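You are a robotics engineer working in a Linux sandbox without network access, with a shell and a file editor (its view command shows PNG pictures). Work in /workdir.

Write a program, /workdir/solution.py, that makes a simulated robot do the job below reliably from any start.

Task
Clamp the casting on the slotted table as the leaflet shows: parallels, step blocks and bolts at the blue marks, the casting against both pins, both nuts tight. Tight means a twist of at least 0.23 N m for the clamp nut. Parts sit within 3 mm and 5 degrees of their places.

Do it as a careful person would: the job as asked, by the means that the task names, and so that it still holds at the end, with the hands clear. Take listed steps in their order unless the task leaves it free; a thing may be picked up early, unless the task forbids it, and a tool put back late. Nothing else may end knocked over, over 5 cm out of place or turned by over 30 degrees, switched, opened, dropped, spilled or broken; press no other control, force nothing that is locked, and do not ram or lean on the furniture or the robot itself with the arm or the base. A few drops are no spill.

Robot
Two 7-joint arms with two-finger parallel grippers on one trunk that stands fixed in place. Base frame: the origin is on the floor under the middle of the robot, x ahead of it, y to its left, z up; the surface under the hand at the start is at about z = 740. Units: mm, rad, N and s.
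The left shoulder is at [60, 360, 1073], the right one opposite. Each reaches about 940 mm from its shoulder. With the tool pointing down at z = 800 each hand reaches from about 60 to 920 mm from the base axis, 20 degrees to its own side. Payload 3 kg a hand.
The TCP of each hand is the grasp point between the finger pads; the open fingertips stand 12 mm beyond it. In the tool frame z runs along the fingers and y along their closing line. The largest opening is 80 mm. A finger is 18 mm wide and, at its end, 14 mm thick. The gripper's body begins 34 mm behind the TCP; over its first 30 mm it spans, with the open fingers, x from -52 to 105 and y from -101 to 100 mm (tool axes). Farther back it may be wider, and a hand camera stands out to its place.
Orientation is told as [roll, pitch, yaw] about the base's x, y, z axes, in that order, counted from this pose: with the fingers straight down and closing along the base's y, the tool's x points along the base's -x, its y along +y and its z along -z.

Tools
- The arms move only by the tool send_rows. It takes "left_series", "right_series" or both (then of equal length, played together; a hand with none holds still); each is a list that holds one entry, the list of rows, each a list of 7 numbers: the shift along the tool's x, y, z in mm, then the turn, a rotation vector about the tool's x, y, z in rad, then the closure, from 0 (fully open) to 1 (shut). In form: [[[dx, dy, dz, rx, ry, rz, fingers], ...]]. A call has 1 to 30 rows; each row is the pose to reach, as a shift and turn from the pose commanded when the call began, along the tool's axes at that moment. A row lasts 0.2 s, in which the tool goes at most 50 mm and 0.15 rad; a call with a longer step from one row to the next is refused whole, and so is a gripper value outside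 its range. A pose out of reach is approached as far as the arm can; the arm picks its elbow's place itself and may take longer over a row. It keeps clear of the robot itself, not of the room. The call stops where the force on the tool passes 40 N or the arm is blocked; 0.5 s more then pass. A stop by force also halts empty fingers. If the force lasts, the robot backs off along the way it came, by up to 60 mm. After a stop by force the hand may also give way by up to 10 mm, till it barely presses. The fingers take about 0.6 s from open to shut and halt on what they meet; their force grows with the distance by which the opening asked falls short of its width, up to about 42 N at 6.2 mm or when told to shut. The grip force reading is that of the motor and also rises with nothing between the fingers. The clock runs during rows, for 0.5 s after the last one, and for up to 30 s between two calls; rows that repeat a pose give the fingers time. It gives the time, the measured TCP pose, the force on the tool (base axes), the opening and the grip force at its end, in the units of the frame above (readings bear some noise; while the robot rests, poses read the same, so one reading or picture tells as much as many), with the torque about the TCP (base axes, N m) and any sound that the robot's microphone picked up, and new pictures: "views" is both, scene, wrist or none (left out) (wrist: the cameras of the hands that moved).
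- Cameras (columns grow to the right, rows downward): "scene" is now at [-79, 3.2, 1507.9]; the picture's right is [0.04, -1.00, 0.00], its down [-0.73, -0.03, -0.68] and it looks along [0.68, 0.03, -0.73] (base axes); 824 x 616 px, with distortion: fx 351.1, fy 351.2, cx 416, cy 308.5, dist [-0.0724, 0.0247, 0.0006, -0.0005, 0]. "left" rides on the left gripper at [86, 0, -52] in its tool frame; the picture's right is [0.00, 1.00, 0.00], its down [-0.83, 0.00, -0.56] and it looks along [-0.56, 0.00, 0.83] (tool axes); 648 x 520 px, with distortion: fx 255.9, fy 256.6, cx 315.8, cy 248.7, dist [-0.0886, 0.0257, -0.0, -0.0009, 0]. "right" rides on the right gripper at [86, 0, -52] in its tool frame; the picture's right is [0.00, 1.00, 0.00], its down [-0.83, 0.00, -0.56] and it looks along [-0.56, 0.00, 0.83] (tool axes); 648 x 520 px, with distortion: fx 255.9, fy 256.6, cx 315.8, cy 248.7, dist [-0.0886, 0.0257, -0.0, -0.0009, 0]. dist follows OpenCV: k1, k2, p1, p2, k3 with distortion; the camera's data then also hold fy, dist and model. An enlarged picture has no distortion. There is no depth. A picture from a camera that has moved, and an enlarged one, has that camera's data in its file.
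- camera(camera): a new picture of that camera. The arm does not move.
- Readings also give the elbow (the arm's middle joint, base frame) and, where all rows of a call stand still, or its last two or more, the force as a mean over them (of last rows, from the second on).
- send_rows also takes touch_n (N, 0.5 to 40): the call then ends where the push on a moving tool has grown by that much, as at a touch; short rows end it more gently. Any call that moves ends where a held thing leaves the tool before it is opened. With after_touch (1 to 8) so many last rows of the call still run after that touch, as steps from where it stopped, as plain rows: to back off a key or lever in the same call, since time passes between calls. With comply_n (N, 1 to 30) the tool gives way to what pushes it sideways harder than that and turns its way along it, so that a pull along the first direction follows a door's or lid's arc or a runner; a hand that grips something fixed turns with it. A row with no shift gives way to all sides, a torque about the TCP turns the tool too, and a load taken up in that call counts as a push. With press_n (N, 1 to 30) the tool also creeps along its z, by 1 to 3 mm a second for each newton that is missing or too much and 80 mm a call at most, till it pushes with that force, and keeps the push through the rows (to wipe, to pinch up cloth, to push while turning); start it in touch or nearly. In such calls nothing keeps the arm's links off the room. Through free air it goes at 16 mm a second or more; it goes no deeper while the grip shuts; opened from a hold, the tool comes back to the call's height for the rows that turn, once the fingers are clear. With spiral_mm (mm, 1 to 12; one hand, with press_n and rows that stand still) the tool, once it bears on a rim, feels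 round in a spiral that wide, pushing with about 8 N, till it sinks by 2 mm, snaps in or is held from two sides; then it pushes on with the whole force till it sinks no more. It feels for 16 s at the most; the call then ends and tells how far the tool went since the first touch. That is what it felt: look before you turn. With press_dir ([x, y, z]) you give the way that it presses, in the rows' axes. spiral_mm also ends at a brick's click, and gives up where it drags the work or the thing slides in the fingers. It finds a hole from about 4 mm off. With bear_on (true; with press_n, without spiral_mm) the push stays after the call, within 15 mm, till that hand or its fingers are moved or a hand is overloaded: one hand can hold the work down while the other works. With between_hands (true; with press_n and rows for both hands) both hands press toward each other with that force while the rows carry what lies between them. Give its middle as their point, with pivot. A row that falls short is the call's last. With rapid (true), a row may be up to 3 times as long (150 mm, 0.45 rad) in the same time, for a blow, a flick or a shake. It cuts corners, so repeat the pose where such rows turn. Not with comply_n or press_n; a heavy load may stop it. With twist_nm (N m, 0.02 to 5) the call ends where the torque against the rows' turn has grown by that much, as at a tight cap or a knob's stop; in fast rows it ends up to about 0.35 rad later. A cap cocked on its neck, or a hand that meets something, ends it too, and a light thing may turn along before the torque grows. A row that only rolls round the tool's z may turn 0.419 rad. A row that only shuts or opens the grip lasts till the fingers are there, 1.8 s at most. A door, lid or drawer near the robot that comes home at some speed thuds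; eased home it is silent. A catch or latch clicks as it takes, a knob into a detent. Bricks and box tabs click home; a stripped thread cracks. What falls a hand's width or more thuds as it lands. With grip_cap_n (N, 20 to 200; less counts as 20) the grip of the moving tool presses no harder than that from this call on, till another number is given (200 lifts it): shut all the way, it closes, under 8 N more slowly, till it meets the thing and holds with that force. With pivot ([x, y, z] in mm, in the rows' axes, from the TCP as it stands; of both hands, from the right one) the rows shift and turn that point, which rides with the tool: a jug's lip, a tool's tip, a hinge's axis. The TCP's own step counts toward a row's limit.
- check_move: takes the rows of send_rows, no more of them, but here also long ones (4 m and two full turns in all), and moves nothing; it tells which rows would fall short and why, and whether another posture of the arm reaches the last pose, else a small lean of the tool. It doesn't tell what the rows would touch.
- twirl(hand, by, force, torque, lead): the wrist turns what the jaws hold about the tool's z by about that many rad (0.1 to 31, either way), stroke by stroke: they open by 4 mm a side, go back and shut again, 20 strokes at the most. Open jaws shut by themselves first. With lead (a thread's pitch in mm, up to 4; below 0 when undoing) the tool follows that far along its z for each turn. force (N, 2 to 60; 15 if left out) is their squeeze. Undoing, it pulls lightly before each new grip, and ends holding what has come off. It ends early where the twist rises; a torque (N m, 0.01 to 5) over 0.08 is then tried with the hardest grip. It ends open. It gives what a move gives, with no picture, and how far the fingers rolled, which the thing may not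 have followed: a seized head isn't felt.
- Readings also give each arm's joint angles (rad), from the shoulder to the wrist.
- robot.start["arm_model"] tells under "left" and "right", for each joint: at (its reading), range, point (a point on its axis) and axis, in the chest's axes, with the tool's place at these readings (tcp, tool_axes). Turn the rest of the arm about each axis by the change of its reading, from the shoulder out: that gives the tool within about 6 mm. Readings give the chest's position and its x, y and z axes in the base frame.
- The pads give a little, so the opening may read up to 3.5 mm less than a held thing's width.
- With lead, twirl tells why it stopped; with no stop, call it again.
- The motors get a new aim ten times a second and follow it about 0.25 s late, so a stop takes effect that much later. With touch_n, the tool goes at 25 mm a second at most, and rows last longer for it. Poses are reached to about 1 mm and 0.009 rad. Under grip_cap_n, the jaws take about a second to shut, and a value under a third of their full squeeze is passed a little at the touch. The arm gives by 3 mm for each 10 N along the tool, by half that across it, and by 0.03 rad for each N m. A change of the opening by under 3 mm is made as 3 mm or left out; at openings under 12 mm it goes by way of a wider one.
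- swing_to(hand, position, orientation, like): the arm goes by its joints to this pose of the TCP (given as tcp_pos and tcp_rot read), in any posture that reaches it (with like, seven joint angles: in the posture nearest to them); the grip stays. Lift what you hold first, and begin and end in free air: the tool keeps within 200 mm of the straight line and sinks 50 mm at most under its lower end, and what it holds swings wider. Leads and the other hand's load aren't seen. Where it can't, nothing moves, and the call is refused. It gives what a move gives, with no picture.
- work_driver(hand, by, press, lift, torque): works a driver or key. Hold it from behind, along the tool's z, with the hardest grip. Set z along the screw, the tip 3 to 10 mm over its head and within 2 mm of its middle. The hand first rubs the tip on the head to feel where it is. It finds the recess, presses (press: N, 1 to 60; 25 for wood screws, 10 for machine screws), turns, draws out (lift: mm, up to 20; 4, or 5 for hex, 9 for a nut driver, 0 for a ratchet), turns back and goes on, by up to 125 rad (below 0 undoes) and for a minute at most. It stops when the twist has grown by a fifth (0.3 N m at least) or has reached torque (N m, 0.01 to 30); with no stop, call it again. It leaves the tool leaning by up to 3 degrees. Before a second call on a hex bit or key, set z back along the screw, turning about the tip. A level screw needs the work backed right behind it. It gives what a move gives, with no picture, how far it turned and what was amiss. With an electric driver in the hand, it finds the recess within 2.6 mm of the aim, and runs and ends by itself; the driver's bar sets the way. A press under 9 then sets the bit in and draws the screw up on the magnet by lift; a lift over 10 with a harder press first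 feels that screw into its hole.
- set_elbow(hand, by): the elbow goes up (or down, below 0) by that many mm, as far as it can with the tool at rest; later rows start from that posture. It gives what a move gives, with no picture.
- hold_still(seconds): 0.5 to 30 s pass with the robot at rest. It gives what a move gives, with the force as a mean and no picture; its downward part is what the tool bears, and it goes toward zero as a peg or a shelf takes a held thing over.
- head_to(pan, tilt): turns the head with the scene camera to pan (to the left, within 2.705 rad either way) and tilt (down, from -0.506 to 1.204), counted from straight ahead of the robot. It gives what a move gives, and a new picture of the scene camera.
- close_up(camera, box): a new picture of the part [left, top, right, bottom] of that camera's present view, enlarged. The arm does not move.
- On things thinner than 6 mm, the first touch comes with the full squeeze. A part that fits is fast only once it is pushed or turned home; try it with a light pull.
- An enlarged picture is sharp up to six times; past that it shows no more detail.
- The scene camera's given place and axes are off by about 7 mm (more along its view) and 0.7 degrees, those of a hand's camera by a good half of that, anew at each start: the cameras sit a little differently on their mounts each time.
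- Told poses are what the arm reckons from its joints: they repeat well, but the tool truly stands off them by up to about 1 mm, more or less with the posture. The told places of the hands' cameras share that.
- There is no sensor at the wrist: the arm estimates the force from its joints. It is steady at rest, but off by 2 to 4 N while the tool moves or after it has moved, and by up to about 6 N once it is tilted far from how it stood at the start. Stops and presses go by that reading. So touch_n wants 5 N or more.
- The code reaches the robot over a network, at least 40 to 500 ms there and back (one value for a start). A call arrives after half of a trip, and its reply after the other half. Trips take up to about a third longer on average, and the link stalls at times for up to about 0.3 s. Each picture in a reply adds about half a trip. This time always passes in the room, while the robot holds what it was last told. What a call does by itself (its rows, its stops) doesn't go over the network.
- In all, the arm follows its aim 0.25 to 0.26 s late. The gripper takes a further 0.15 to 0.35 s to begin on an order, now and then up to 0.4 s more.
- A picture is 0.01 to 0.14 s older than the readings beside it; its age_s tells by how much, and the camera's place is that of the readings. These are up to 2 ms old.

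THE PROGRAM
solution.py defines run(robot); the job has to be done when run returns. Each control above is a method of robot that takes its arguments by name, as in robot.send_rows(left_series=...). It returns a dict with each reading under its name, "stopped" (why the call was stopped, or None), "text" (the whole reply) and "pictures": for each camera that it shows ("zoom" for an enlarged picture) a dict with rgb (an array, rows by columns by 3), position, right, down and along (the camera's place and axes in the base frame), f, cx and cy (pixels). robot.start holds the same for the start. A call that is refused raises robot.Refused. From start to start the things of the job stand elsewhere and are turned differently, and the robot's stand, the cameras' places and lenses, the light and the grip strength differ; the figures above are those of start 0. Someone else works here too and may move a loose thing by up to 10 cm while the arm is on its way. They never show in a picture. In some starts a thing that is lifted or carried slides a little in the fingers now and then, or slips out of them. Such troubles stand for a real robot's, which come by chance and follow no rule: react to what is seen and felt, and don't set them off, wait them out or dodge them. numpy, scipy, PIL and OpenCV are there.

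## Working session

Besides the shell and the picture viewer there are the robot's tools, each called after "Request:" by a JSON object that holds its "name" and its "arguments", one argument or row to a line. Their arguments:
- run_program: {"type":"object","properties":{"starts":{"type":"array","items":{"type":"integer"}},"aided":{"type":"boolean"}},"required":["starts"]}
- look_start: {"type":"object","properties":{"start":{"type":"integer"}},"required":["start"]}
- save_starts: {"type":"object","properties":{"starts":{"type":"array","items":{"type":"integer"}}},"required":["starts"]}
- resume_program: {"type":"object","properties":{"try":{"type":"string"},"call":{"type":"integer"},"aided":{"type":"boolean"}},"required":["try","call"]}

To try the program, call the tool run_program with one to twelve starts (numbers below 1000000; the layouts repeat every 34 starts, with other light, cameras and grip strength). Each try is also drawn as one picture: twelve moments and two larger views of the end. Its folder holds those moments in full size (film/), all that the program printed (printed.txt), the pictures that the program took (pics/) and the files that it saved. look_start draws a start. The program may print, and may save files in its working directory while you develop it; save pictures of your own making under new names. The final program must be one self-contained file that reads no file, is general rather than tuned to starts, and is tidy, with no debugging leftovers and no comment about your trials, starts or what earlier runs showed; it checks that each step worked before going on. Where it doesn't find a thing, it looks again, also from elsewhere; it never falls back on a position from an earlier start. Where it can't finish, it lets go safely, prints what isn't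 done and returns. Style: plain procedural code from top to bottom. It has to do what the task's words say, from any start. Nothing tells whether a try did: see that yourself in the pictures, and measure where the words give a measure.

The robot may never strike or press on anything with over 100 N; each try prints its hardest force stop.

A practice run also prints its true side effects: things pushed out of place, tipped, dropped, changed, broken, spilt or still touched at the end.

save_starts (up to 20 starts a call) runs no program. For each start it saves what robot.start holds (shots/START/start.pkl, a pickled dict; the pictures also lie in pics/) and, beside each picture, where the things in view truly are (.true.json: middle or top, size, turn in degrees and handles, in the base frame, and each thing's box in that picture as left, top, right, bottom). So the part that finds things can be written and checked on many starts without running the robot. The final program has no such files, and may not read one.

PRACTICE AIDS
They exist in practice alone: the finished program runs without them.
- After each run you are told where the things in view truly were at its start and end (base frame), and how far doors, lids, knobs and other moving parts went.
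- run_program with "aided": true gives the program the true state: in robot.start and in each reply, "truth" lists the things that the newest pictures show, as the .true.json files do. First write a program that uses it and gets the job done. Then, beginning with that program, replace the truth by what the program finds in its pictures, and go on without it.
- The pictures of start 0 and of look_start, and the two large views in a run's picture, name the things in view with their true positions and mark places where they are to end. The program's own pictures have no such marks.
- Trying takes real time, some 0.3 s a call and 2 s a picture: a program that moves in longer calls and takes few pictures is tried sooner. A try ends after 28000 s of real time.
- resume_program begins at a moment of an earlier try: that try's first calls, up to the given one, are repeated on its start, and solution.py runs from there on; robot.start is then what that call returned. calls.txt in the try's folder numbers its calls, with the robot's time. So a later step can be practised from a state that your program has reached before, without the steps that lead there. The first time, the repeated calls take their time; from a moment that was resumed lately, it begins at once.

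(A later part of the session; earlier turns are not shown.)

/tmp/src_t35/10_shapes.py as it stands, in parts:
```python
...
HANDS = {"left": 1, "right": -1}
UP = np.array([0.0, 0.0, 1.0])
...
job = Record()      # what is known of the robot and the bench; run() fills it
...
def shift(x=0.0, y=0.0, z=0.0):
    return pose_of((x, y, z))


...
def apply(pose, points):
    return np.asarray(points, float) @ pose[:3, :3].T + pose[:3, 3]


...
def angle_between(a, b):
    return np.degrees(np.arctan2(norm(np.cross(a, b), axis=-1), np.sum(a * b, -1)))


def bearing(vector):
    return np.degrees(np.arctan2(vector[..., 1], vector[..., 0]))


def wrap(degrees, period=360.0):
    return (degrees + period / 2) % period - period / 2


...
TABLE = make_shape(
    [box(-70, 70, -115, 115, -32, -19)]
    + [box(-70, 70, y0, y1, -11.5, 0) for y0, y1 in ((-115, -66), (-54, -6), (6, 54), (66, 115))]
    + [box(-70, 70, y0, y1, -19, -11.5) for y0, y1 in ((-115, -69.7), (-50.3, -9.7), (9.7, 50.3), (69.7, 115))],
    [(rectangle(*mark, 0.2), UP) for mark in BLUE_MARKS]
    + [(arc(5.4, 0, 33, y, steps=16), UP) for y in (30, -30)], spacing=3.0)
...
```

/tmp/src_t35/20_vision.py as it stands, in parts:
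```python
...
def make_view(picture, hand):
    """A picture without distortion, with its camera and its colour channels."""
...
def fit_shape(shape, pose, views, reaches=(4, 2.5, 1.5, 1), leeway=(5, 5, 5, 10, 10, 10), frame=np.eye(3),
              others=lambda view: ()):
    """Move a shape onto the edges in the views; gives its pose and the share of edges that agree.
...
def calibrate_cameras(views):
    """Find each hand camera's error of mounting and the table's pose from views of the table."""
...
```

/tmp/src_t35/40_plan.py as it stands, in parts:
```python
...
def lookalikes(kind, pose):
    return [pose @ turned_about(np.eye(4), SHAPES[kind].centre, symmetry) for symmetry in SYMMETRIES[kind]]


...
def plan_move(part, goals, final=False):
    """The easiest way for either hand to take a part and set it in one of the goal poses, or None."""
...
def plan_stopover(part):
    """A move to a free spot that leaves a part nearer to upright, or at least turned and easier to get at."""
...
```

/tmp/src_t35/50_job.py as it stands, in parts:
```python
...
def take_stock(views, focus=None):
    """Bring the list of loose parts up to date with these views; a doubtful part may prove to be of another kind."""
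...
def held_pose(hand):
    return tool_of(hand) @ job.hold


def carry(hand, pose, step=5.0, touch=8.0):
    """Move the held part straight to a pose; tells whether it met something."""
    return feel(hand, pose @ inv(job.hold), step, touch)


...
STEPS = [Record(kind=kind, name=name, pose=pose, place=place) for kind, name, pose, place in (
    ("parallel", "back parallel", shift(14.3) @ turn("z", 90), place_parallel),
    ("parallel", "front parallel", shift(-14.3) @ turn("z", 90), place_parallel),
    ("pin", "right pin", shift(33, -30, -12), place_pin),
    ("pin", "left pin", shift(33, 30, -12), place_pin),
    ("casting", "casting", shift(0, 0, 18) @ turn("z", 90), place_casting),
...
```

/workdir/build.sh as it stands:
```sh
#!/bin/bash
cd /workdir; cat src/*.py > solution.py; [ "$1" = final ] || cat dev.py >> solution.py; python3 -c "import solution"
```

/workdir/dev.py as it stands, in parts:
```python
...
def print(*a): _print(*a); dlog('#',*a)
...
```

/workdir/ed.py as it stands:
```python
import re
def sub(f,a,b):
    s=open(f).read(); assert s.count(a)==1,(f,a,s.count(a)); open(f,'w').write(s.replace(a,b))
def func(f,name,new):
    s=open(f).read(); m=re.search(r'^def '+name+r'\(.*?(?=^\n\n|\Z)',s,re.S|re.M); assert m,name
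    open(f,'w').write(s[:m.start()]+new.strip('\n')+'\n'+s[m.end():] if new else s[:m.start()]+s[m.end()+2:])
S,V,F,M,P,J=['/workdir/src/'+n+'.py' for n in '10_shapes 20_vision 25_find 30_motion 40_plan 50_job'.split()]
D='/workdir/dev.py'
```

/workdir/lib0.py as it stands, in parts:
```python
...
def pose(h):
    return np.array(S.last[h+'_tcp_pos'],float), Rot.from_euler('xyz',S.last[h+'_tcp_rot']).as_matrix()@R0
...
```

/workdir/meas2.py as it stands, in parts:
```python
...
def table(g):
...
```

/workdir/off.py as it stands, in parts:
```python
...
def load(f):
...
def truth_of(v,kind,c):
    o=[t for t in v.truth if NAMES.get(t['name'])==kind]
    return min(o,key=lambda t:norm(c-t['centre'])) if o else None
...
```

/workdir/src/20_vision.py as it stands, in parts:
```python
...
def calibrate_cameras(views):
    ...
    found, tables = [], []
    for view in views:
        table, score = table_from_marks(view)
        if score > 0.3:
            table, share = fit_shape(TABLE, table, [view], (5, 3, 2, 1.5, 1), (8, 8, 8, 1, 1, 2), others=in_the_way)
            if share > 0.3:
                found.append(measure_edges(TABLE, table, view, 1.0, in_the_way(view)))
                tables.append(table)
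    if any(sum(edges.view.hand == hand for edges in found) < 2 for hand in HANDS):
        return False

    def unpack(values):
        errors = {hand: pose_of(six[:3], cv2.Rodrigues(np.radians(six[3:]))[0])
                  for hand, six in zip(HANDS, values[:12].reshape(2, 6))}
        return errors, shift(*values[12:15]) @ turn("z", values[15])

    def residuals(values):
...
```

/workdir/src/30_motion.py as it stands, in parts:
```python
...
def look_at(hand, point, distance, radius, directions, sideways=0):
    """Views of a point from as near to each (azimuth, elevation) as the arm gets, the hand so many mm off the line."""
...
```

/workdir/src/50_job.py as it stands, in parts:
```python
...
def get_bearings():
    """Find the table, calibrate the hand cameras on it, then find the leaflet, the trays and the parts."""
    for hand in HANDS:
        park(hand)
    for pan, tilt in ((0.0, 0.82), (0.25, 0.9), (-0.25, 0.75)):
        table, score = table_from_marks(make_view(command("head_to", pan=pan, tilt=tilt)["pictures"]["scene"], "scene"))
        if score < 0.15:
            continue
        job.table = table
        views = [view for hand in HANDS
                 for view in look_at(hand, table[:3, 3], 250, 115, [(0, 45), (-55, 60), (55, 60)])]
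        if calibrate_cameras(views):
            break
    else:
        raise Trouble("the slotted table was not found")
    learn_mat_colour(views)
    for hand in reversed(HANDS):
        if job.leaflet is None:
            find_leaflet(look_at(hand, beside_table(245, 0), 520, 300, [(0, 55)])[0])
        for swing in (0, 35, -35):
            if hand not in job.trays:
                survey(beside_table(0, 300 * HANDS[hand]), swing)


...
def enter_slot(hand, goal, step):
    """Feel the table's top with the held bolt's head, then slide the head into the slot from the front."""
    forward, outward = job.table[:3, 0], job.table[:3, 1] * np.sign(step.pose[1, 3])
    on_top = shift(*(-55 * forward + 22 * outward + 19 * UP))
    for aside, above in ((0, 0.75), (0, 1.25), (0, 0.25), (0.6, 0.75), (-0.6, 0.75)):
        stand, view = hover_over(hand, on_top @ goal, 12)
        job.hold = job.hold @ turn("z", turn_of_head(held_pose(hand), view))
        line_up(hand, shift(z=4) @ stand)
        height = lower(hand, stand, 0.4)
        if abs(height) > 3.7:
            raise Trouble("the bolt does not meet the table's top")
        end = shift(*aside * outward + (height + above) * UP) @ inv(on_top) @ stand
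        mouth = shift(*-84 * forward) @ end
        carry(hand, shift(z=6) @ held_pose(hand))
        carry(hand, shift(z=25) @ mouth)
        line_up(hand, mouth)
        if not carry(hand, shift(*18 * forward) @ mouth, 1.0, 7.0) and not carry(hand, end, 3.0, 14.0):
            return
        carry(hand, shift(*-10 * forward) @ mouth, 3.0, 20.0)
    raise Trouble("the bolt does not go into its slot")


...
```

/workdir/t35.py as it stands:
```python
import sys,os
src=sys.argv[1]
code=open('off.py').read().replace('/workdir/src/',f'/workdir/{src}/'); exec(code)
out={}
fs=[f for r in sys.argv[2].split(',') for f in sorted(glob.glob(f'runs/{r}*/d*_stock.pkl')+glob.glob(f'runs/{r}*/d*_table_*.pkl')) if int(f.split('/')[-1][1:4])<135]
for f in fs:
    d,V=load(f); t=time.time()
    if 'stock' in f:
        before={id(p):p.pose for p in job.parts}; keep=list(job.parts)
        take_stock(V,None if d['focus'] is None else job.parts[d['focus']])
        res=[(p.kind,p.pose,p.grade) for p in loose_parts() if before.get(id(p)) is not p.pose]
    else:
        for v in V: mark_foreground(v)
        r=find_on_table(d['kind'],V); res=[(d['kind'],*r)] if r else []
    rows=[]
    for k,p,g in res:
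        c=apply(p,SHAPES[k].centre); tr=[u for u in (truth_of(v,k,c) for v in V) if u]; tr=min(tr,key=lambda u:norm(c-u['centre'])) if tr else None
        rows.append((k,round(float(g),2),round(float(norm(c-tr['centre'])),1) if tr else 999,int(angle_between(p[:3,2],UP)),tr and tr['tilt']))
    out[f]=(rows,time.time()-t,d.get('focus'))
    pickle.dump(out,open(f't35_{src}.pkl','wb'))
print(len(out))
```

Request:
{"name": "run_program", "arguments": {
  "starts": [54,55,43,49,122,89,77,83],
  "aided": true
}}

```text
start 54: the program ran to its end; ended at 85 s after 49 calls; force stops 0; side effects: none; picture: runs/030_start54/film.png
truly, at the start (base frame, mm): slotted table middle [777.0, -14.0, 756.0], turned -115.0 degrees; aluminium casting middle [850.0, 433.0, 764.0], turned 71.0 degrees; stop pin middle [545.0, 386.0, 763.0], turned 105.0 degrees; tee bolt middle [663.0, 297.0, 796.0], turned -83.0 degrees; steel parallel middle [914.0, -403.0, 749.0], turned 163.0 degrees; step block middle [850.0, 205.0, 773.0], turned -65.0 degrees; strap clamp middle [765.0, 330.0, 766.0], turned -83.0 degrees; clamp washer middle [757.0, 229.0, 762.0], turned -83.0 degrees; stop pin middle [670.0, -373.0, 775.0], turned 175.0 degrees; tee bolt middle [607.0, -326.0, 796.0], turned -99.0 degrees; steel parallel middle [784.0, -336.0, 761.0], turned 42.0 degrees; step block middle [811.0, -264.0, 773.0], turned 110.0 degrees; strap clamp middle [708.0, -362.0, 766.0], turned -99.0 degrees; clamp washer middle [704.0, -260.0, 762.0], turned -99.0 degrees; clamp nut middle [617.0, 246.0, 754.0], turned -128.0 degrees; clamp nut middle [615.0, -224.0, 760.0], turned 34.0 degrees
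truly, at the end (base frame, mm): slotted table middle [777.0, -14.0, 756.0], turned -115.0 degrees; aluminium casting middle [850.0, 433.0, 764.0], turned 71.0 degrees; stop pin middle [545.0, 386.0, 763.0], turned 105.0 degrees; tee bolt middle [663.0, 297.0, 796.0], turned -83.0 degrees; steel parallel middle [914.0, -403.0, 749.0], turned 163.0 degrees; step block middle [850.0, 205.0, 773.0], turned -65.0 degrees; strap clamp middle [765.0, 330.0, 766.0], turned -83.0 degrees; clamp washer middle [757.0, 229.0, 762.0], turned -83.0 degrees; stop pin middle [670.0, -373.0, 775.0], turned 175.0 degrees; tee bolt middle [607.0, -326.0, 796.0], turned -99.0 degrees; steel parallel middle [784.0, -336.0, 761.0], turned 42.0 degrees; step block middle [811.0, -264.0, 773.0], turned 110.0 degrees; strap clamp middle [708.0, -362.0, 766.0], turned -99.0 degrees; clamp washer middle [704.0, -260.0, 762.0], turned -99.0 degrees; clamp nut middle [617.0, 246.0, 754.0], turned -128.0 degrees; clamp nut middle [615.0, -224.0, 760.0], turned 34.0 degrees

start 55: the program ran to its end; ended at 75 s after 49 calls; force stops 0; side effects: none; picture: runs/030_start55/film.png
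truly, at the start (base frame, mm): slotted table middle [711.0, 140.0, 756.0], turned -84.0 degrees; aluminium casting middle [804.0, 529.0, 763.0], turned -16.0 degrees; stop pin middle [679.0, 496.0, 775.0], turned 72.0 degrees; tee bolt middle [604.0, 442.0, 796.0], turned -97.0 degrees; steel parallel middle [794.0, -195.0, 761.0], turned 91.0 degrees; step block middle [771.0, 306.0, 773.0], turned -64.0 degrees; strap clamp middle [711.0, 449.0, 766.0], turned -97.0 degrees; clamp washer middle [680.0, 352.0, 762.0], turned -97.0 degrees; stop pin middle [494.0, -206.0, 763.0], turned -1.0 degrees; tee bolt middle [577.0, -182.0, 796.0], turned -81.0 degrees; steel parallel middle [743.0, -176.0, 761.0], turned -81.0 degrees; step block middle [740.0, -63.0, 773.0], turned 44.0 degrees; strap clamp middle [684.0, -185.0, 766.0], turned -81.0 degrees; clamp washer middle [649.0, -90.0, 762.0], turned -81.0 degrees; clamp nut middle [555.0, 356.0, 760.0], turned -156.0 degrees; clamp nut middle [588.0, -65.0, 760.0], turned 180.0 degrees
truly, at the end (base frame, mm): slotted table middle [711.0, 140.0, 756.0], turned -84.0 degrees; aluminium casting middle [804.0, 529.0, 763.0], turned -16.0 degrees; stop pin middle [679.0, 496.0, 775.0], turned 72.0 degrees; tee bolt middle [604.0, 442.0, 796.0], turned -97.0 degrees; steel parallel middle [794.0, -195.0, 761.0], turned 91.0 degrees; step block middle [771.0, 306.0, 773.0], turned -64.0 degrees; strap clamp middle [711.0, 449.0, 766.0], turned -97.0 degrees; clamp washer middle [680.0, 352.0, 762.0], turned -97.0 degrees; stop pin middle [494.0, -206.0, 763.0], turned -1.0 degrees; tee bolt middle [577.0, -182.0, 796.0], turned -81.0 degrees; steel parallel middle [743.0, -176.0, 761.0], turned -81.0 degrees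; step block middle [740.0, -63.0, 773.0], turned 44.0 degrees; strap clamp middle [684.0, -185.0, 766.0], turned -81.0 degrees; clamp washer middle [649.0, -90.0, 762.0], turned -81.0 degrees; clamp nut middle [555.0, 356.0, 760.0], turned -156.0 degrees; clamp nut middle [588.0, -65.0, 760.0], turned 180.0 degrees

start 43: the program ran to its end; ended at 73 s after 49 calls; force stops 0; side effects: none; picture: runs/030_start43/film.png
truly, at the start (base frame, mm): slotted table middle [686.0, -88.0, 756.0], turned -86.0 degrees; aluminium casting middle [742.0, 275.0, 768.0], turned -116.0 degrees; stop pin middle [611.0, 360.0, 763.0], turned 35.0 degrees; tee bolt middle [547.0, 237.0, 796.0], turned -89.0 degrees; steel parallel middle [820.0, -467.0, 749.0], turned -143.0 degrees; step block middle [755.0, 165.0, 773.0], turned 23.0 degrees; strap clamp middle [652.0, 258.0, 766.0], turned -89.0 degrees; clamp washer middle [633.0, 158.0, 762.0], turned -89.0 degrees; stop pin middle [567.0, -436.0, 775.0], turned -88.0 degrees; tee bolt middle [557.0, -386.0, 796.0], turned -100.0 degrees; steel parallel middle [716.0, -433.0, 761.0], turned -100.0 degrees; step block middle [743.0, -240.0, 752.0], turned 8.0 degrees; strap clamp middle [657.0, -423.0, 766.0], turned -100.0 degrees; clamp washer middle [654.0, -321.0, 762.0], turned -100.0 degrees; clamp nut middle [532.0, 189.0, 760.0], turned 77.0 degrees; clamp nut middle [558.0, -208.0, 748.0], turned 3.0 degrees
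truly, at the end (base frame, mm): slotted table middle [686.0, -88.0, 756.0], turned -86.0 degrees; aluminium casting middle [742.0, 275.0, 768.0], turned -116.0 degrees; stop pin middle [611.0, 360.0, 763.0], turned 35.0 degrees; tee bolt middle [547.0, 237.0, 796.0], turned -89.0 degrees; steel parallel middle [820.0, -467.0, 749.0], turned -143.0 degrees; step block middle [755.0, 165.0, 773.0], turned 23.0 degrees; strap clamp middle [652.0, 258.0, 766.0], turned -89.0 degrees; clamp washer middle [633.0, 158.0, 762.0], turned -89.0 degrees; stop pin middle [567.0, -436.0, 775.0], turned -88.0 degrees; tee bolt middle [557.0, -386.0, 796.0], turned -100.0 degrees; steel parallel middle [716.0, -433.0, 761.0], turned -100.0 degrees; step block middle [743.0, -240.0, 752.0], turned 8.0 degrees; strap clamp middle [657.0, -423.0, 766.0], turned -100.0 degrees; clamp washer middle [654.0, -321.0, 762.0], turned -100.0 degrees; clamp nut middle [532.0, 189.0, 760.0], turned 77.0 degrees; clamp nut middle [558.0, -208.0, 748.0], turned 3.0 degrees

start 49: the program ran to its end; ended at 77 s after 49 calls; force stops 0; side effects: none; picture: runs/030_start49/film.png
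truly, at the start (base frame, mm): slotted table middle [683.0, 16.0, 756.0], turned -85.0 degrees; aluminium casting middle [741.0, 365.0, 768.0], turned -92.0 degrees; stop pin middle [607.0, 444.0, 747.0], turned 13.0 degrees; tee bolt middle [550.0, 314.0, 796.0], turned -73.0 degrees; steel parallel middle [698.0, -400.0, 761.0], turned 55.0 degrees; step block middle [785.0, 270.0, 773.0], turned -116.0 degrees; strap clamp middle [645.0, 363.0, 766.0], turned -73.0 degrees; clamp washer middle [655.0, 261.0, 762.0], turned -73.0 degrees; stop pin middle [550.0, -355.0, 775.0], turned 5.0 degrees; tee bolt middle [539.0, -271.0, 796.0], turned -114.0 degrees; steel parallel middle [674.0, -368.0, 761.0], turned 70.0 degrees; step block middle [715.0, -281.0, 773.0], turned -6.0 degrees; strap clamp middle [628.0, -332.0, 766.0], turned -114.0 degrees; clamp washer middle [649.0, -232.0, 762.0], turned -114.0 degrees; clamp nut middle [519.0, 249.0, 754.0], turned 170.0 degrees; clamp nut middle [547.0, -209.0, 760.0], turned 130.0 degrees
truly, at the end (base frame, mm): slotted table middle [683.0, 16.0, 756.0], turned -85.0 degrees; aluminium casting middle [741.0, 365.0, 768.0], turned -92.0 degrees; stop pin middle [607.0, 444.0, 747.0], turned 13.0 degrees; tee bolt middle [550.0, 314.0, 796.0], turned -73.0 degrees; steel parallel middle [698.0, -400.0, 761.0], turned 55.0 degrees; step block middle [785.0, 270.0, 773.0], turned -116.0 degrees; strap clamp middle [645.0, 363.0, 766.0], turned -73.0 degrees; clamp washer middle [655.0, 261.0, 762.0], turned -73.0 degrees; stop pin middle [550.0, -355.0, 775.0], turned 5.0 degrees; tee bolt middle [539.0, -271.0, 796.0], turned -114.0 degrees; steel parallel middle [674.0, -368.0, 761.0], turned 70.0 degrees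; step block middle [715.0, -281.0, 773.0], turned -6.0 degrees; strap clamp middle [628.0, -332.0, 766.0], turned -114.0 degrees; clamp washer middle [649.0, -232.0, 762.0], turned -114.0 degrees; clamp nut middle [519.0, 249.0, 754.0], turned 170.0 degrees; clamp nut middle [547.0, -209.0, 760.0], turned 130.0 degrees

start 122: the program ran to its end; ended at 69 s after 49 calls; force stops 0; side effects: none; picture: runs/030_start122/film.png
truly, at the start (base frame, mm): slotted table middle [777.0, -14.0, 756.0], turned -115.0 degrees; aluminium casting middle [850.0, 433.0, 764.0], turned 71.0 degrees; stop pin middle [545.0, 386.0, 763.0], turned 105.0 degrees; tee bolt middle [663.0, 297.0, 796.0], turned -83.0 degrees; steel parallel middle [914.0, -403.0, 749.0], turned 163.0 degrees; step block middle [850.0, 205.0, 773.0], turned -65.0 degrees; strap clamp middle [765.0, 330.0, 766.0], turned -83.0 degrees; clamp washer middle [757.0, 229.0, 762.0], turned -83.0 degrees; stop pin middle [670.0, -373.0, 775.0], turned 175.0 degrees; tee bolt middle [607.0, -326.0, 796.0], turned -99.0 degrees; steel parallel middle [784.0, -336.0, 761.0], turned 42.0 degrees; step block middle [811.0, -264.0, 773.0], turned 110.0 degrees; strap clamp middle [708.0, -362.0, 766.0], turned -99.0 degrees; clamp washer middle [704.0, -260.0, 762.0], turned -99.0 degrees; clamp nut middle [617.0, 246.0, 754.0], turned -128.0 degrees; clamp nut middle [615.0, -224.0, 760.0], turned 34.0 degrees
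truly, at the end (base frame, mm): slotted table middle [777.0, -14.0, 756.0], turned -115.0 degrees; aluminium casting middle [850.0, 433.0, 764.0], turned 71.0 degrees; stop pin middle [545.0, 386.0, 763.0], turned 105.0 degrees; tee bolt middle [663.0, 297.0, 796.0], turned -83.0 degrees; steel parallel middle [914.0, -403.0, 749.0], turned 163.0 degrees; step block middle [850.0, 205.0, 773.0], turned -65.0 degrees; strap clamp middle [765.0, 330.0, 766.0], turned -83.0 degrees; clamp washer middle [757.0, 229.0, 762.0], turned -83.0 degrees; stop pin middle [670.0, -373.0, 775.0], turned 175.0 degrees; tee bolt middle [607.0, -326.0, 796.0], turned -99.0 degrees; steel parallel middle [784.0, -336.0, 761.0], turned 42.0 degrees; step block middle [811.0, -264.0, 773.0], turned 110.0 degrees; strap clamp middle [708.0, -362.0, 766.0], turned -99.0 degrees; clamp washer middle [704.0, -260.0, 762.0], turned -99.0 degrees; clamp nut middle [617.0, 246.0, 754.0], turned -128.0 degrees; clamp nut middle [615.0, -224.0, 760.0], turned 34.0 degrees

start 89: the program ran to its end; ended at 83 s after 49 calls; force stops 0; side effects: none; picture: runs/030_start89/film.png
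truly, at the start (base frame, mm): slotted table middle [711.0, 140.0, 756.0], turned -84.0 degrees; aluminium casting middle [803.0, 530.0, 763.0], turned -16.0 degrees; stop pin middle [679.0, 497.0, 775.0], turned 72.0 degrees; tee bolt middle [604.0, 442.0, 796.0], turned -97.0 degrees; steel parallel middle [794.0, -195.0, 761.0], turned 91.0 degrees; step block middle [771.0, 306.0, 773.0], turned -64.0 degrees; strap clamp middle [711.0, 450.0, 766.0], turned -97.0 degrees; clamp washer middle [679.0, 353.0, 762.0], turned -97.0 degrees; stop pin middle [494.0, -206.0, 763.0], turned -1.0 degrees; tee bolt middle [577.0, -182.0, 796.0], turned -81.0 degrees; steel parallel middle [744.0, -176.0, 761.0], turned -81.0 degrees; step block middle [740.0, -62.0, 773.0], turned 44.0 degrees; strap clamp middle [684.0, -185.0, 766.0], turned -81.0 degrees; clamp washer middle [649.0, -90.0, 762.0], turned -81.0 degrees; clamp nut middle [555.0, 356.0, 760.0], turned -156.0 degrees; clamp nut middle [588.0, -65.0, 760.0], turned 180.0 degrees
truly, at the end (base frame, mm): slotted table middle [711.0, 140.0, 756.0], turned -84.0 degrees; aluminium casting middle [803.0, 530.0, 763.0], turned -16.0 degrees; stop pin middle [679.0, 497.0, 775.0], turned 72.0 degrees; tee bolt middle [604.0, 442.0, 796.0], turned -97.0 degrees; steel parallel middle [794.0, -195.0, 761.0], turned 91.0 degrees; step block middle [771.0, 306.0, 773.0], turned -64.0 degrees; strap clamp middle [711.0, 450.0, 766.0], turned -97.0 degrees; clamp washer middle [679.0, 353.0, 762.0], turned -97.0 degrees; stop pin middle [494.0, -206.0, 763.0], turned -1.0 degrees; tee bolt middle [577.0, -182.0, 796.0], turned -81.0 degrees; steel parallel middle [744.0, -176.0, 761.0], turned -81.0 degrees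; step block middle [740.0, -62.0, 773.0], turned 44.0 degrees; strap clamp middle [684.0, -185.0, 766.0], turned -81.0 degrees; clamp washer middle [649.0, -90.0, 762.0], turned -81.0 degrees; clamp nut middle [555.0, 356.0, 760.0], turned -156.0 degrees; clamp nut middle [588.0, -65.0, 760.0], turned 180.0 degrees

start 77: the program ran to its end; ended at 77 s after 49 calls; force stops 0; side effects: none; picture: runs/030_start77/film.png
truly, at the start (base frame, mm): slotted table middle [686.0, -87.0, 756.0], turned -85.0 degrees; aluminium casting middle [742.0, 275.0, 768.0], turned -116.0 degrees; stop pin middle [611.0, 360.0, 763.0], turned 35.0 degrees; tee bolt middle [547.0, 237.0, 796.0], turned -89.0 degrees; steel parallel middle [820.0, -467.0, 749.0], turned -143.0 degrees; step block middle [755.0, 165.0, 773.0], turned 23.0 degrees; strap clamp middle [652.0, 259.0, 766.0], turned -89.0 degrees; clamp washer middle [633.0, 158.0, 762.0], turned -89.0 degrees; stop pin middle [568.0, -436.0, 775.0], turned -88.0 degrees; tee bolt middle [557.0, -385.0, 796.0], turned -100.0 degrees; steel parallel middle [716.0, -433.0, 761.0], turned -100.0 degrees; step block middle [743.0, -240.0, 752.0], turned 8.0 degrees; strap clamp middle [657.0, -423.0, 766.0], turned -100.0 degrees; clamp washer middle [654.0, -321.0, 762.0], turned -100.0 degrees; clamp nut middle [532.0, 189.0, 760.0], turned 77.0 degrees; clamp nut middle [558.0, -208.0, 748.0], turned 3.0 degrees
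truly, at the end (base frame, mm): slotted table middle [686.0, -87.0, 756.0], turned -85.0 degrees; aluminium casting middle [742.0, 275.0, 768.0], turned -116.0 degrees; stop pin middle [611.0, 360.0, 763.0], turned 35.0 degrees; tee bolt middle [547.0, 237.0, 796.0], turned -89.0 degrees; steel parallel middle [820.0, -467.0, 749.0], turned -143.0 degrees; step block middle [755.0, 165.0, 773.0], turned 23.0 degrees; strap clamp middle [652.0, 259.0, 766.0], turned -89.0 degrees; clamp washer middle [633.0, 158.0, 762.0], turned -89.0 degrees; stop pin middle [568.0, -436.0, 775.0], turned -88.0 degrees; tee bolt middle [557.0, -385.0, 796.0], turned -100.0 degrees; steel parallel middle [716.0, -433.0, 761.0], turned -100.0 degrees; step block middle [743.0, -240.0, 752.0], turned 8.0 degrees; strap clamp middle [657.0, -423.0, 766.0], turned -100.0 degrees; clamp washer middle [654.0, -321.0, 762.0], turned -100.0 degrees; clamp nut middle [532.0, 189.0, 760.0], turned 77.0 degrees; clamp nut middle [558.0, -208.0, 748.0], turned 3.0 degrees

start 83: the program ran to its end; ended at 90 s after 49 calls; force stops 0; side effects: none; picture: runs/030_start83/film.png
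truly, at the start (base frame, mm): slotted table middle [683.0, 16.0, 756.0], turned -85.0 degrees; aluminium casting middle [741.0, 365.0, 768.0], turned -92.0 degrees; stop pin middle [607.0, 444.0, 747.0], turned 13.0 degrees; tee bolt middle [550.0, 314.0, 796.0], turned -73.0 degrees; steel parallel middle [698.0, -400.0, 761.0], turned 55.0 degrees; step block middle [785.0, 270.0, 773.0], turned -116.0 degrees; strap clamp middle [645.0, 363.0, 766.0], turned -73.0 degrees; clamp washer middle [655.0, 261.0, 762.0], turned -73.0 degrees; stop pin middle [550.0, -355.0, 775.0], turned 5.0 degrees; tee bolt middle [539.0, -271.0, 796.0], turned -114.0 degrees; steel parallel middle [674.0, -368.0, 761.0], turned 70.0 degrees; step block middle [715.0, -281.0, 773.0], turned -6.0 degrees; strap clamp middle [628.0, -332.0, 766.0], turned -114.0 degrees; clamp washer middle [649.0, -232.0, 762.0], turned -114.0 degrees; clamp nut middle [519.0, 249.0, 754.0], turned 170.0 degrees; clamp nut middle [547.0, -209.0, 760.0], turned 130.0 degrees
truly, at the end (base frame, mm): slotted table middle [683.0, 16.0, 756.0], turned -85.0 degrees; aluminium casting middle [741.0, 365.0, 768.0], turned -92.0 degrees; stop pin middle [607.0, 444.0, 747.0], turned 13.0 degrees; tee bolt middle [550.0, 314.0, 796.0], turned -73.0 degrees; steel parallel middle [698.0, -400.0, 761.0], turned 55.0 degrees; step block middle [785.0, 270.0, 773.0], turned -116.0 degrees; strap clamp middle [645.0, 363.0, 766.0], turned -73.0 degrees; clamp washer middle [655.0, 261.0, 762.0], turned -73.0 degrees; stop pin middle [550.0, -355.0, 775.0], turned 5.0 degrees; tee bolt middle [539.0, -271.0, 796.0], turned -114.0 degrees; steel parallel middle [674.0, -368.0, 761.0], turned 70.0 degrees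; step block middle [715.0, -281.0, 773.0], turned -6.0 degrees; strap clamp middle [628.0, -332.0, 766.0], turned -114.0 degrees; clamp washer middle [649.0, -232.0, 762.0], turned -114.0 degrees; clamp nut middle [519.0, 249.0, 754.0], turned 170.0 degrees; clamp nut middle [547.0, -209.0, 760.0], turned 130.0 degrees
```

```bash
cd /workdir && cat > t36.py <<'E'
from off import *
for f in sorted(glob.glob('runs/030*/d*_cal.pkl')):
    print(f.split('/')[1])
    for sel in ((0,1,2),(1,2,3,4),(0,1,2,3,4),(0,1,2,3,4,5,6)):
        d,V=load(f); W=[V[i+7*h] for h in (0,1) for i in sel]
        ok=calibrate_cameras(W); t=truth_of(V[0],'table',job.table[:3,3])
        # error of a point at the TCP as seen
        tcp=[apply(job.mounts[h]@job.mount_error[h]@inv(job.mounts[h]),[0,0,5])-[0,0,5] for h in HANDS]
        res=[fit_shape(TABLE,job.table,[v],(2,1.5,1,.7),(3,3,1,.3,.3,1),others=in_the_way)[0] for v in [make_view(dict(e['pic'],rgb=cv2.imdecode(e['pic']['rgb'],1)),e['hand']) for e in d['views']]]
        e=np.array([r[:3,3]-job.table[:3,3] for r in res])
        print('  ',len(sel),ok,job.table[:2,3]-t['centre'][:2],f"{wrap(bearing(job.table[:3,0])-t['yaw'],90):.2f}",*tcp,'rms',np.sqrt((e**2).mean(0)))
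E
python3 t36.py; cat t35a.out t35b.out
```

```text
030_start122
   3 True [-0.02  0.22] 0.14 [-2.17  2.19  4.89] [-6.02 -0.07  6.07] rms [0.52 0.28 0.21]
   4 True [-0.03  0.21] -0.23 [-2.1   2.62  4.98] [-5.77  0.57  6.04] rms [0.17 0.14 0.14]
   5 True [-0.02  0.2 ] -0.24 [-2.15  2.65  4.99] [-5.86  0.55  6.08] rms [0.15 0.16 0.14]
   7 True [-0.05  0.21] -0.22 [-2.13  2.58  4.97] [-5.8   0.55  6.15] rms [0.13 0.16 0.14]
030_start43
   3 True [0.36 0.29] 0.94 [ 1.65  0.99 -0.22] [-1.38  3.01  5.15] rms [0.72 0.55 0.3 ]
   4 True [0.45 0.56] 0.40 [ 1.39  1.24 -0.47] [-1.26  3.73  5.48] rms [0.29 0.16 0.27]
   5 True [0.42 0.56] 0.40 [ 1.41  1.34 -0.48] [-1.27  3.68  5.45] rms [0.28 0.17 0.26]
   7 True [0.52 0.44] 0.38 [ 1.31  1.22 -0.38] [-1.25  3.5   5.38] rms [0.26 0.18 0.24]
030_start49
   3 True [-0.16 -0.07] -1.19 [-1.71 -0.67  2.07] [-2.79 -0.83 -2.13] rms [1.05 0.72 0.21]
   4 True [-0.3   0.06] -0.34 [-1.71 -1.39  1.63] [-2.81 -1.71 -2.77] rms [0.18 0.25 0.24]
   5 True [-0.25  0.05] -0.34 [-1.64 -1.46  2.3 ] [-2.66 -1.48 -2.1 ] rms [0.19 0.23 0.24]
   7 True [-0.25  0.01] -0.36 [-1.5  -1.47  2.67] [-2.62 -1.56 -1.72] rms [0.19 0.22 0.27]
030_start54
   3 True [ 0.57 -0.28] -1.12 [-2.14  2.92  7.79] [-1.26  6.77 -1.25] rms [1.17 0.56 0.25]
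   4 True [ 0.34 -0.01] -0.27 [-2.02  1.89  8.19] [-1.07  5.83 -1.14] rms [0.16 0.23 0.2 ]
   5 True [ 0.36 -0.05] -0.28 [-2.18  2.03  7.87] [-1.14  5.91 -1.43] rms [0.14 0.22 0.19]
   7 True [ 0.32 -0.02] -0.29 [-2.08  2.03  7.9 ] [-1.16  5.83 -1.57] rms [0.14 0.22 0.24]
030_start55
   3 True [-1.02  0.14] -0.53 [-3.19  0.94 11.91] [-2.31  3.72  1.48] rms [0.89 0.61 0.19]
   4 True [-1.27  0.03] 0.16 [-2.62 -0.24 11.41] [-2.18  2.85  1.09] rms [0.43 0.23 0.28]
   5 True [-1.2   0.12] 0.14 [-2.93 -0.18 11.86] [-2.13  3.04  1.4 ] rms [0.34 0.3  0.3 ]
   7 True [-1.24  0.18] 0.12 [-2.49  0.1  12.38] [-2.01  3.1   1.71] rms [0.29 0.27 0.29]
030_start77
   3 True [0.44 0.06] -0.15 [ 1.84 -0.24 -6.32] [ 1.6   1.31 -5.17] rms [0.47 0.46 0.24]
   4 True [0.28 0.22] -0.49 [ 1.75  0.1  -7.28] [ 1.65  1.97 -5.97] rms [0.25 0.23 0.26]
   5 True [0.37 0.18] -0.49 [ 1.9  -0.11 -6.32] [ 1.75  1.94 -5.  ] rms [0.26 0.25 0.25]
   7 True [0.32 0.15] -0.49 [ 1.93 -0.08 -6.41] [ 1.8   1.92 -5.17] rms [0.25 0.24 0.28]
030_start83
   3 True [ 0.51 -0.26] -0.06 [-6.68  1.03  8.48] [ 3.57 -0.32 -8.02] rms [0.58 0.49 0.26]
   4 True [ 0.42 -0.16] -0.43 [-6.98  1.48  8.37] [ 3.38 -0.05 -8.1 ] rms [0.31 0.27 0.24]
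   5 True [ 0.44 -0.14] -0.43 [-7.23  1.5   8.41] [ 3.43  0.06 -8.05] rms [0.27 0.31 0.24]
   7 True [ 0.3  -0.08] -0.45 [-7.12  1.47  8.53] [ 3.52  0.07 -8.17] rms [0.24 0.31 0.32]
030_start89
   3 True [-0.84  0.04] -0.47 [-4.66  2.18 -1.33] [-0.87  2.98  6.54] rms [0.77 0.63 0.19]
   4 True [-0.74  0.09] 0.15 [-4.48  1.47 -1.43] [-0.99  2.38  6.12] rms [0.15 0.2  0.26]
   5 True [-0.77  0.07] 0.15 [-4.49  1.62 -1.15] [-0.86  2.43  6.41] rms [0.15 0.21 0.24]
   7 True [-0.85  0.14] 0.18 [-4.45  1.66 -1.41] [-0.9   2.45  6.16] rms [0.15 0.2  0.26]
```

```bash
cd /workdir && python3 - <<'E'
from ed import *
sub(J,'''        views = [view for hand in HANDS
                 for view in look_at(hand, table[:3, 3], 250, 115, [(0, 45), (-55, 60), (55, 60)])]
''','''        looks = (((0, 45), 0), ((-55, 60), 0), ((55, 60), 0), ((0, 55), 130), ((0, 55), -130))
        views = [look_at(hand, table[:3, 3], 250, 115, [direction], sideways)[0]
                 for hand in HANDS for direction, sideways in looks]
''')
sub(V,'''for edges in found) < 2 for hand in HANDS):''','''for edges in found) < 3 for hand in HANDS):''')
sub(J,'''        if not carry(hand, shift(*18 * forward) @ mouth, 1.0, 7.0) and not carry(hand, end, 3.0, 14.0):
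            return
''','''        if not carry(hand, shift(*18 * forward) @ mouth, 1.0, 7.0):
            carry(hand, end, 3.0, 14.0)
        if (end - held_pose(hand))[:3, 3] @ forward < 35:       # if it jams this far in, a new grip sets it right
            return
''')
E
grep -h "sits.*strap" runs/029_start54/dev.txt | cut -c1-150; python3 - <<'E'
import glob,re,numpy as np
for f in sorted(glob.glob('/workdir/runs/02[3-9]*/dev.txt')):
    t=open(f).read(); o=[]
    for s in ('left strap','right strap'):
        v=re.findall(s+r' True \S+ \[(.*?)\] \S+ true \[(.*?)\]',t)
        if len(v)>1: o.append(f'{s[0]} {v[0][0].split()[1]}>{v[-1][0].split()[1]} ({v[0][1].split()[1]}>{v[-1][1].split()[1]})')
    print(f.split('/')[-2],*o)
E
cat t35a.out t35b.out; python3 -c "
import pickle
for s in ('src','src_bak29'): print(len(pickle.load(open(f'/workdir/t35_{s}.pkl','rb'))))"
```

```text
[627 988s]   sits v128 left strap True 0.87 [-1.1 -1.1 -0.1] 0.3 true [-0.4 -1.9 -0.5] 0 tilt 0
[656 1046s]   sits v133 right strap True 0.85 [-0.8 -1.   0.1] 0.7 true [-0.6 -0.8 -0.5] -1 tilt 0
[1064 2096s]   sits v156 left strap True 0.85 [-0.8 -2.7  0. ] 0.8 true [ 0.  -2.8 -0.5] -1 tilt 0
[1064 2097s]   sits v156 right strap True 0.83 [-0.5 -1.   0.1] 0.6 true [-0.6 -0.8 -0.5] -1 tilt 0
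023_start17 l -0.6>-0.9 (-0.4>-0.3) r -0.>-0.6 (0.1>0.1)
023_start18 l -0.5>-0.7 (-0.8>-0.9) r 0.2>-0.3 (-0.1>-0.1)
023_start19 l 0.3>-0.4 (-0.3>-1.2) r -0.4>-0.5 (-0.4>-1.)
023_start37 l -0.3>-0.8 (0.>0.) r -0.4>-1.3 (0.>-1.)
023_start38 l -0.3>-0.4 (-0.3>-0.4) r -0.1>-0.3 (0.1>0.3)
023_start47
024_start39 l 0.3>0.9 (1.2>1.2)
024_start40 l 0.>-0.2 (0.6>-0.1) r -0.3>-0.4 (-0.4>-0.4)
024_start42 l 0.5>-1. (0.6>-0.3) r 0.3>0.2 (0.3>0.6)
024_start43 l 0.5>0.6 (1.2>1.2) r -0.1>-0.3 (-0.3>-0.2)
024_start47 l -0.2>-1.6 (0.9>-1.5) r -0.2>-0.7 (0.3>-0.6)
024_start81 l 0.2>0. (0.6>0.4) r -0.>-0.3 (0.3>0.3)
025_start34 l -0.1>-0.6 (-0.1>0.1) r -0.1>-1. (0.1>-0.1)
025_start46 l 0.3>-0.9 (-0.5>-1.4) r -0.8>-0.9 (-1.3>-0.9)
025_start48 l 1.1>0.3 (-0.1>-0.1) r -0.5>-0.7 (-1.3>-1.3)
025_start49 l 0.1>-0.2 (0.2>0.2) r 0.2>0.2 (-0.3>-0.2)
025_start50 l -0.3>-0.2 (-0.1>-0.1) r -0.3>0. (0.3>0.3)
025_start73 l 0.1>0.2 (0.1>0.1)
026_start107
026_start51 l -0.1>-0.2 (-0.1>-0.4) r 0.4>0.1 (0.6>-0.1)
026_start52 l 0.4>0.2 (0.1>0.1) r -0.1>-0.8 (-0.1>-1.1)
026_start53 l -0.2>-0.8 (-0.3>-0.7) r -0.>0. (0.3>0.3)
026_start69 l -0.4>-1.1 (-0.8>-0.9) r 0.2>-0. (0.1>-0.1)
026_start70 l 0.2>-0.3 (0.2>-0.8) r 0.2>-0.2 (-0.4>-0.2)
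027_start107 l 0.5>0.1 (0.1>0.1) r -0.4>-0.3 (-0.2>-0.2)
027_start71 l 0.3>-0.5 (1.>-1.) r -0.5>-0.9 (0.>-1.)
027_start72 l -0.1>-0.4 (-0.3>-1.1) r 0.2>-0.2 (-1.>-0.9)
027_start73 l 0.3>0.2 (0.2>0.2) r 0.2>0.3 (-0.2>-0.2)
027_start74 l -0.9>-1.3 (-0.3>-1.5) r -0.2>-0.6 (-0.6>-0.6)
027_start75 l -0.2>-0.9 (-0.1>-0.4) r 0.3>-0.6 (0.1>-0.9)
029_start54 l -1.1>-2.7 (-1.9>-2.8) r -1.>-1. (-0.8>-0.8)
029_start55
029_start56 l -0.9>-1.1 (-0.9>-1.) r 0.9>0.7 (1.>1.)
029_start57 l 0.1>-1.1 (-1.>-1.6) r 0.4>-0. (0.3>-0.3)
029_start88 l -0.7>-1.1 (-1.5>-1.5) r 0.3>-0. (-0.4>-0.4)
029_start90 l -0.2>-0.7 (0.>-0.) r 0.4>0.3 (-0.1>-0.)
25
42
```

```bash
cd /workdir; ps aux | grep t35 | head; sleep 540; python3 -c "
import pickle
for s in ('src','src_bak29'): print(len(pickle.load(open(f'/workdir/t35_{s}.pkl','rb'))))"
```

```text
agent     6201  0.0  0.0   4320  2680 ?        S    12:52   0:00 grep t35
174
336
```

```bash
cd /workdir && while pgrep -f t35.py >/dev/null; do sleep 5; done; echo done
```

```text
Still running in the background as job /tmp/bash_jobs.1000/c6989e0df7f3 (pid 6218).
```

```bash
cd /workdir && cat > t37.py <<'E'
import pickle,sys
a,b=[pickle.load(open(f'/workdir/t35_{s}.pkl','rb')) for s in ('src_bak29','src')]
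K=[k for k in b if k in a]; print(len(a),len(b))
for nm,o in (('old',a),('new',b)):
    for typ in ('survey','focus','table'):
        ks=[k for k in K if (typ=='table')==('table' in k) and (typ=='table' or (o[k][2] is not None)==(typ=='focus'))]
        R=[r for k in ks for r in o[k][0]]
        print(nm,typ,len(ks),'time',int(sum(o[k][1] for k in ks)),'good',sum(r[2]<8 for r in R),'ghost',[sum(r[2]>=8 and lo<=r[1]<hi for r in R) for lo,hi in ((0,.5),(.5,.6),(.6,.7),(.7,2))])
for k in K:
    if 'table' in k or b[k][2] is not None:
        da=[r for r in a[k][0] if r not in b[k][0]]; db=[r for r in b[k][0] if r not in a[k][0]]
        if da or db: print(k[5:],da,'->',db)
E
python3 t37.py
```

```text
529 430
old survey 131 time 379 good 461 ghost [22, 8, 3, 5]
old focus 251 time 200 good 387 ghost [2, 1, 0, 0]
old table 48 time 516 good 13 ghost [0, 2, 1, 0]
new survey 131 time 742 good 468 ghost [16, 8, 2, 5]
new focus 251 time 238 good 394 ghost [2, 1, 0, 0]
new table 48 time 994 good 16 ghost [0, 2, 0, 0]
026_start107/d073_table_bolt.pkl [] -> [('bolt', 0.71, 0.8, 0, 0)]
027_start73/d067_table_bolt.pkl [('bolt', 0.47, 0.8, 0, 1)] -> [('bolt', 0.67, 2.0, 0, 0)]
027_start75/d096_table_bolt.pkl [('bolt', 0.53, 4.4, 1, 0)] -> [('bolt', 0.58, 2.9, 0, 0)]
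029_start55/d049_table_bolt.pkl [('bolt', 0.63, 50.2, 88, 0)] -> [('bolt', 0.83, 3.1, 0, 0)]
029_start55/d056_table_bolt.pkl [] -> [('bolt', 0.79, 3.6, 0, 0)]
029_start55/d067_stock.pkl [('bolt', 0.53, 7.0, 92, 86)] -> [('bolt', 0.84, 3.2, 86, 86)]
029_start55/d072_stock.pkl [] -> [('block', 0.51, 4.4, 36, 36)]
029_start55/d085_stock.pkl [] -> [('block', 0.6, 4.0, 36, 36)]
029_start55/d100_stock.pkl [('block', 0.4, 2.8, 104, 36)] -> [('block', 0.81, 3.5, 35, 36)]
029_start55/d104_stock.pkl [] -> [('block', 0.67, 3.5, 36, 36)]
029_start55/d110_stock.pkl [] -> [('block', 0.7, 3.0, 36, 36)]
029_start55/d114_stock.pkl [] -> [('block', 0.46, 3.1, 35, 36)]
029_start55/d120_stock.pkl [] -> [('block', 0.7, 3.2, 36, 36)]
029_start55/d130_stock.pkl [] -> [('block', 0.49, 2.9, 35, 36)]
```

```bash
cd /workdir && pkill -f t35.py; cat > t38.py <<'E'
from off import *
import off
d,V=load('runs/029_start55/d104_stock.pkl'); part=job.parts[d['focus']]
take_stock(V,part); off.within_reach=lambda *a: True
step=next(s for s in STEPS if s.name=='left step block')
for r in (plan_move(part,lookalikes('block',job.table@step.pose),final=True),plan_stopover(part)):
    print(r and f"{r.hand} cost {r.cost:.1f} w {r.width:.0f} open {r.opening:.0f} at {r.tool[:3,3]} lean {angle_between((part.pose@r.tool)[:3,2],-UP):.0f}/{angle_between((r.goal@r.tool)[:3,2],-UP):.0f}")
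E
python3 t38.py; ./build.sh; ls faults.txt back probe 2>&1
```

```text
left cost 14.0 w 24 open 36 at [-8.38  0.   31.68] lean 12/25
left cost 11.0 w 24 open 36 at [-3.53  0.   20.1 ] lean 7/30
ls: cannot access 'faults.txt': No such file or directory
ls: cannot access 'back': No such file or directory
ls: cannot access 'probe': No such file or directory
```

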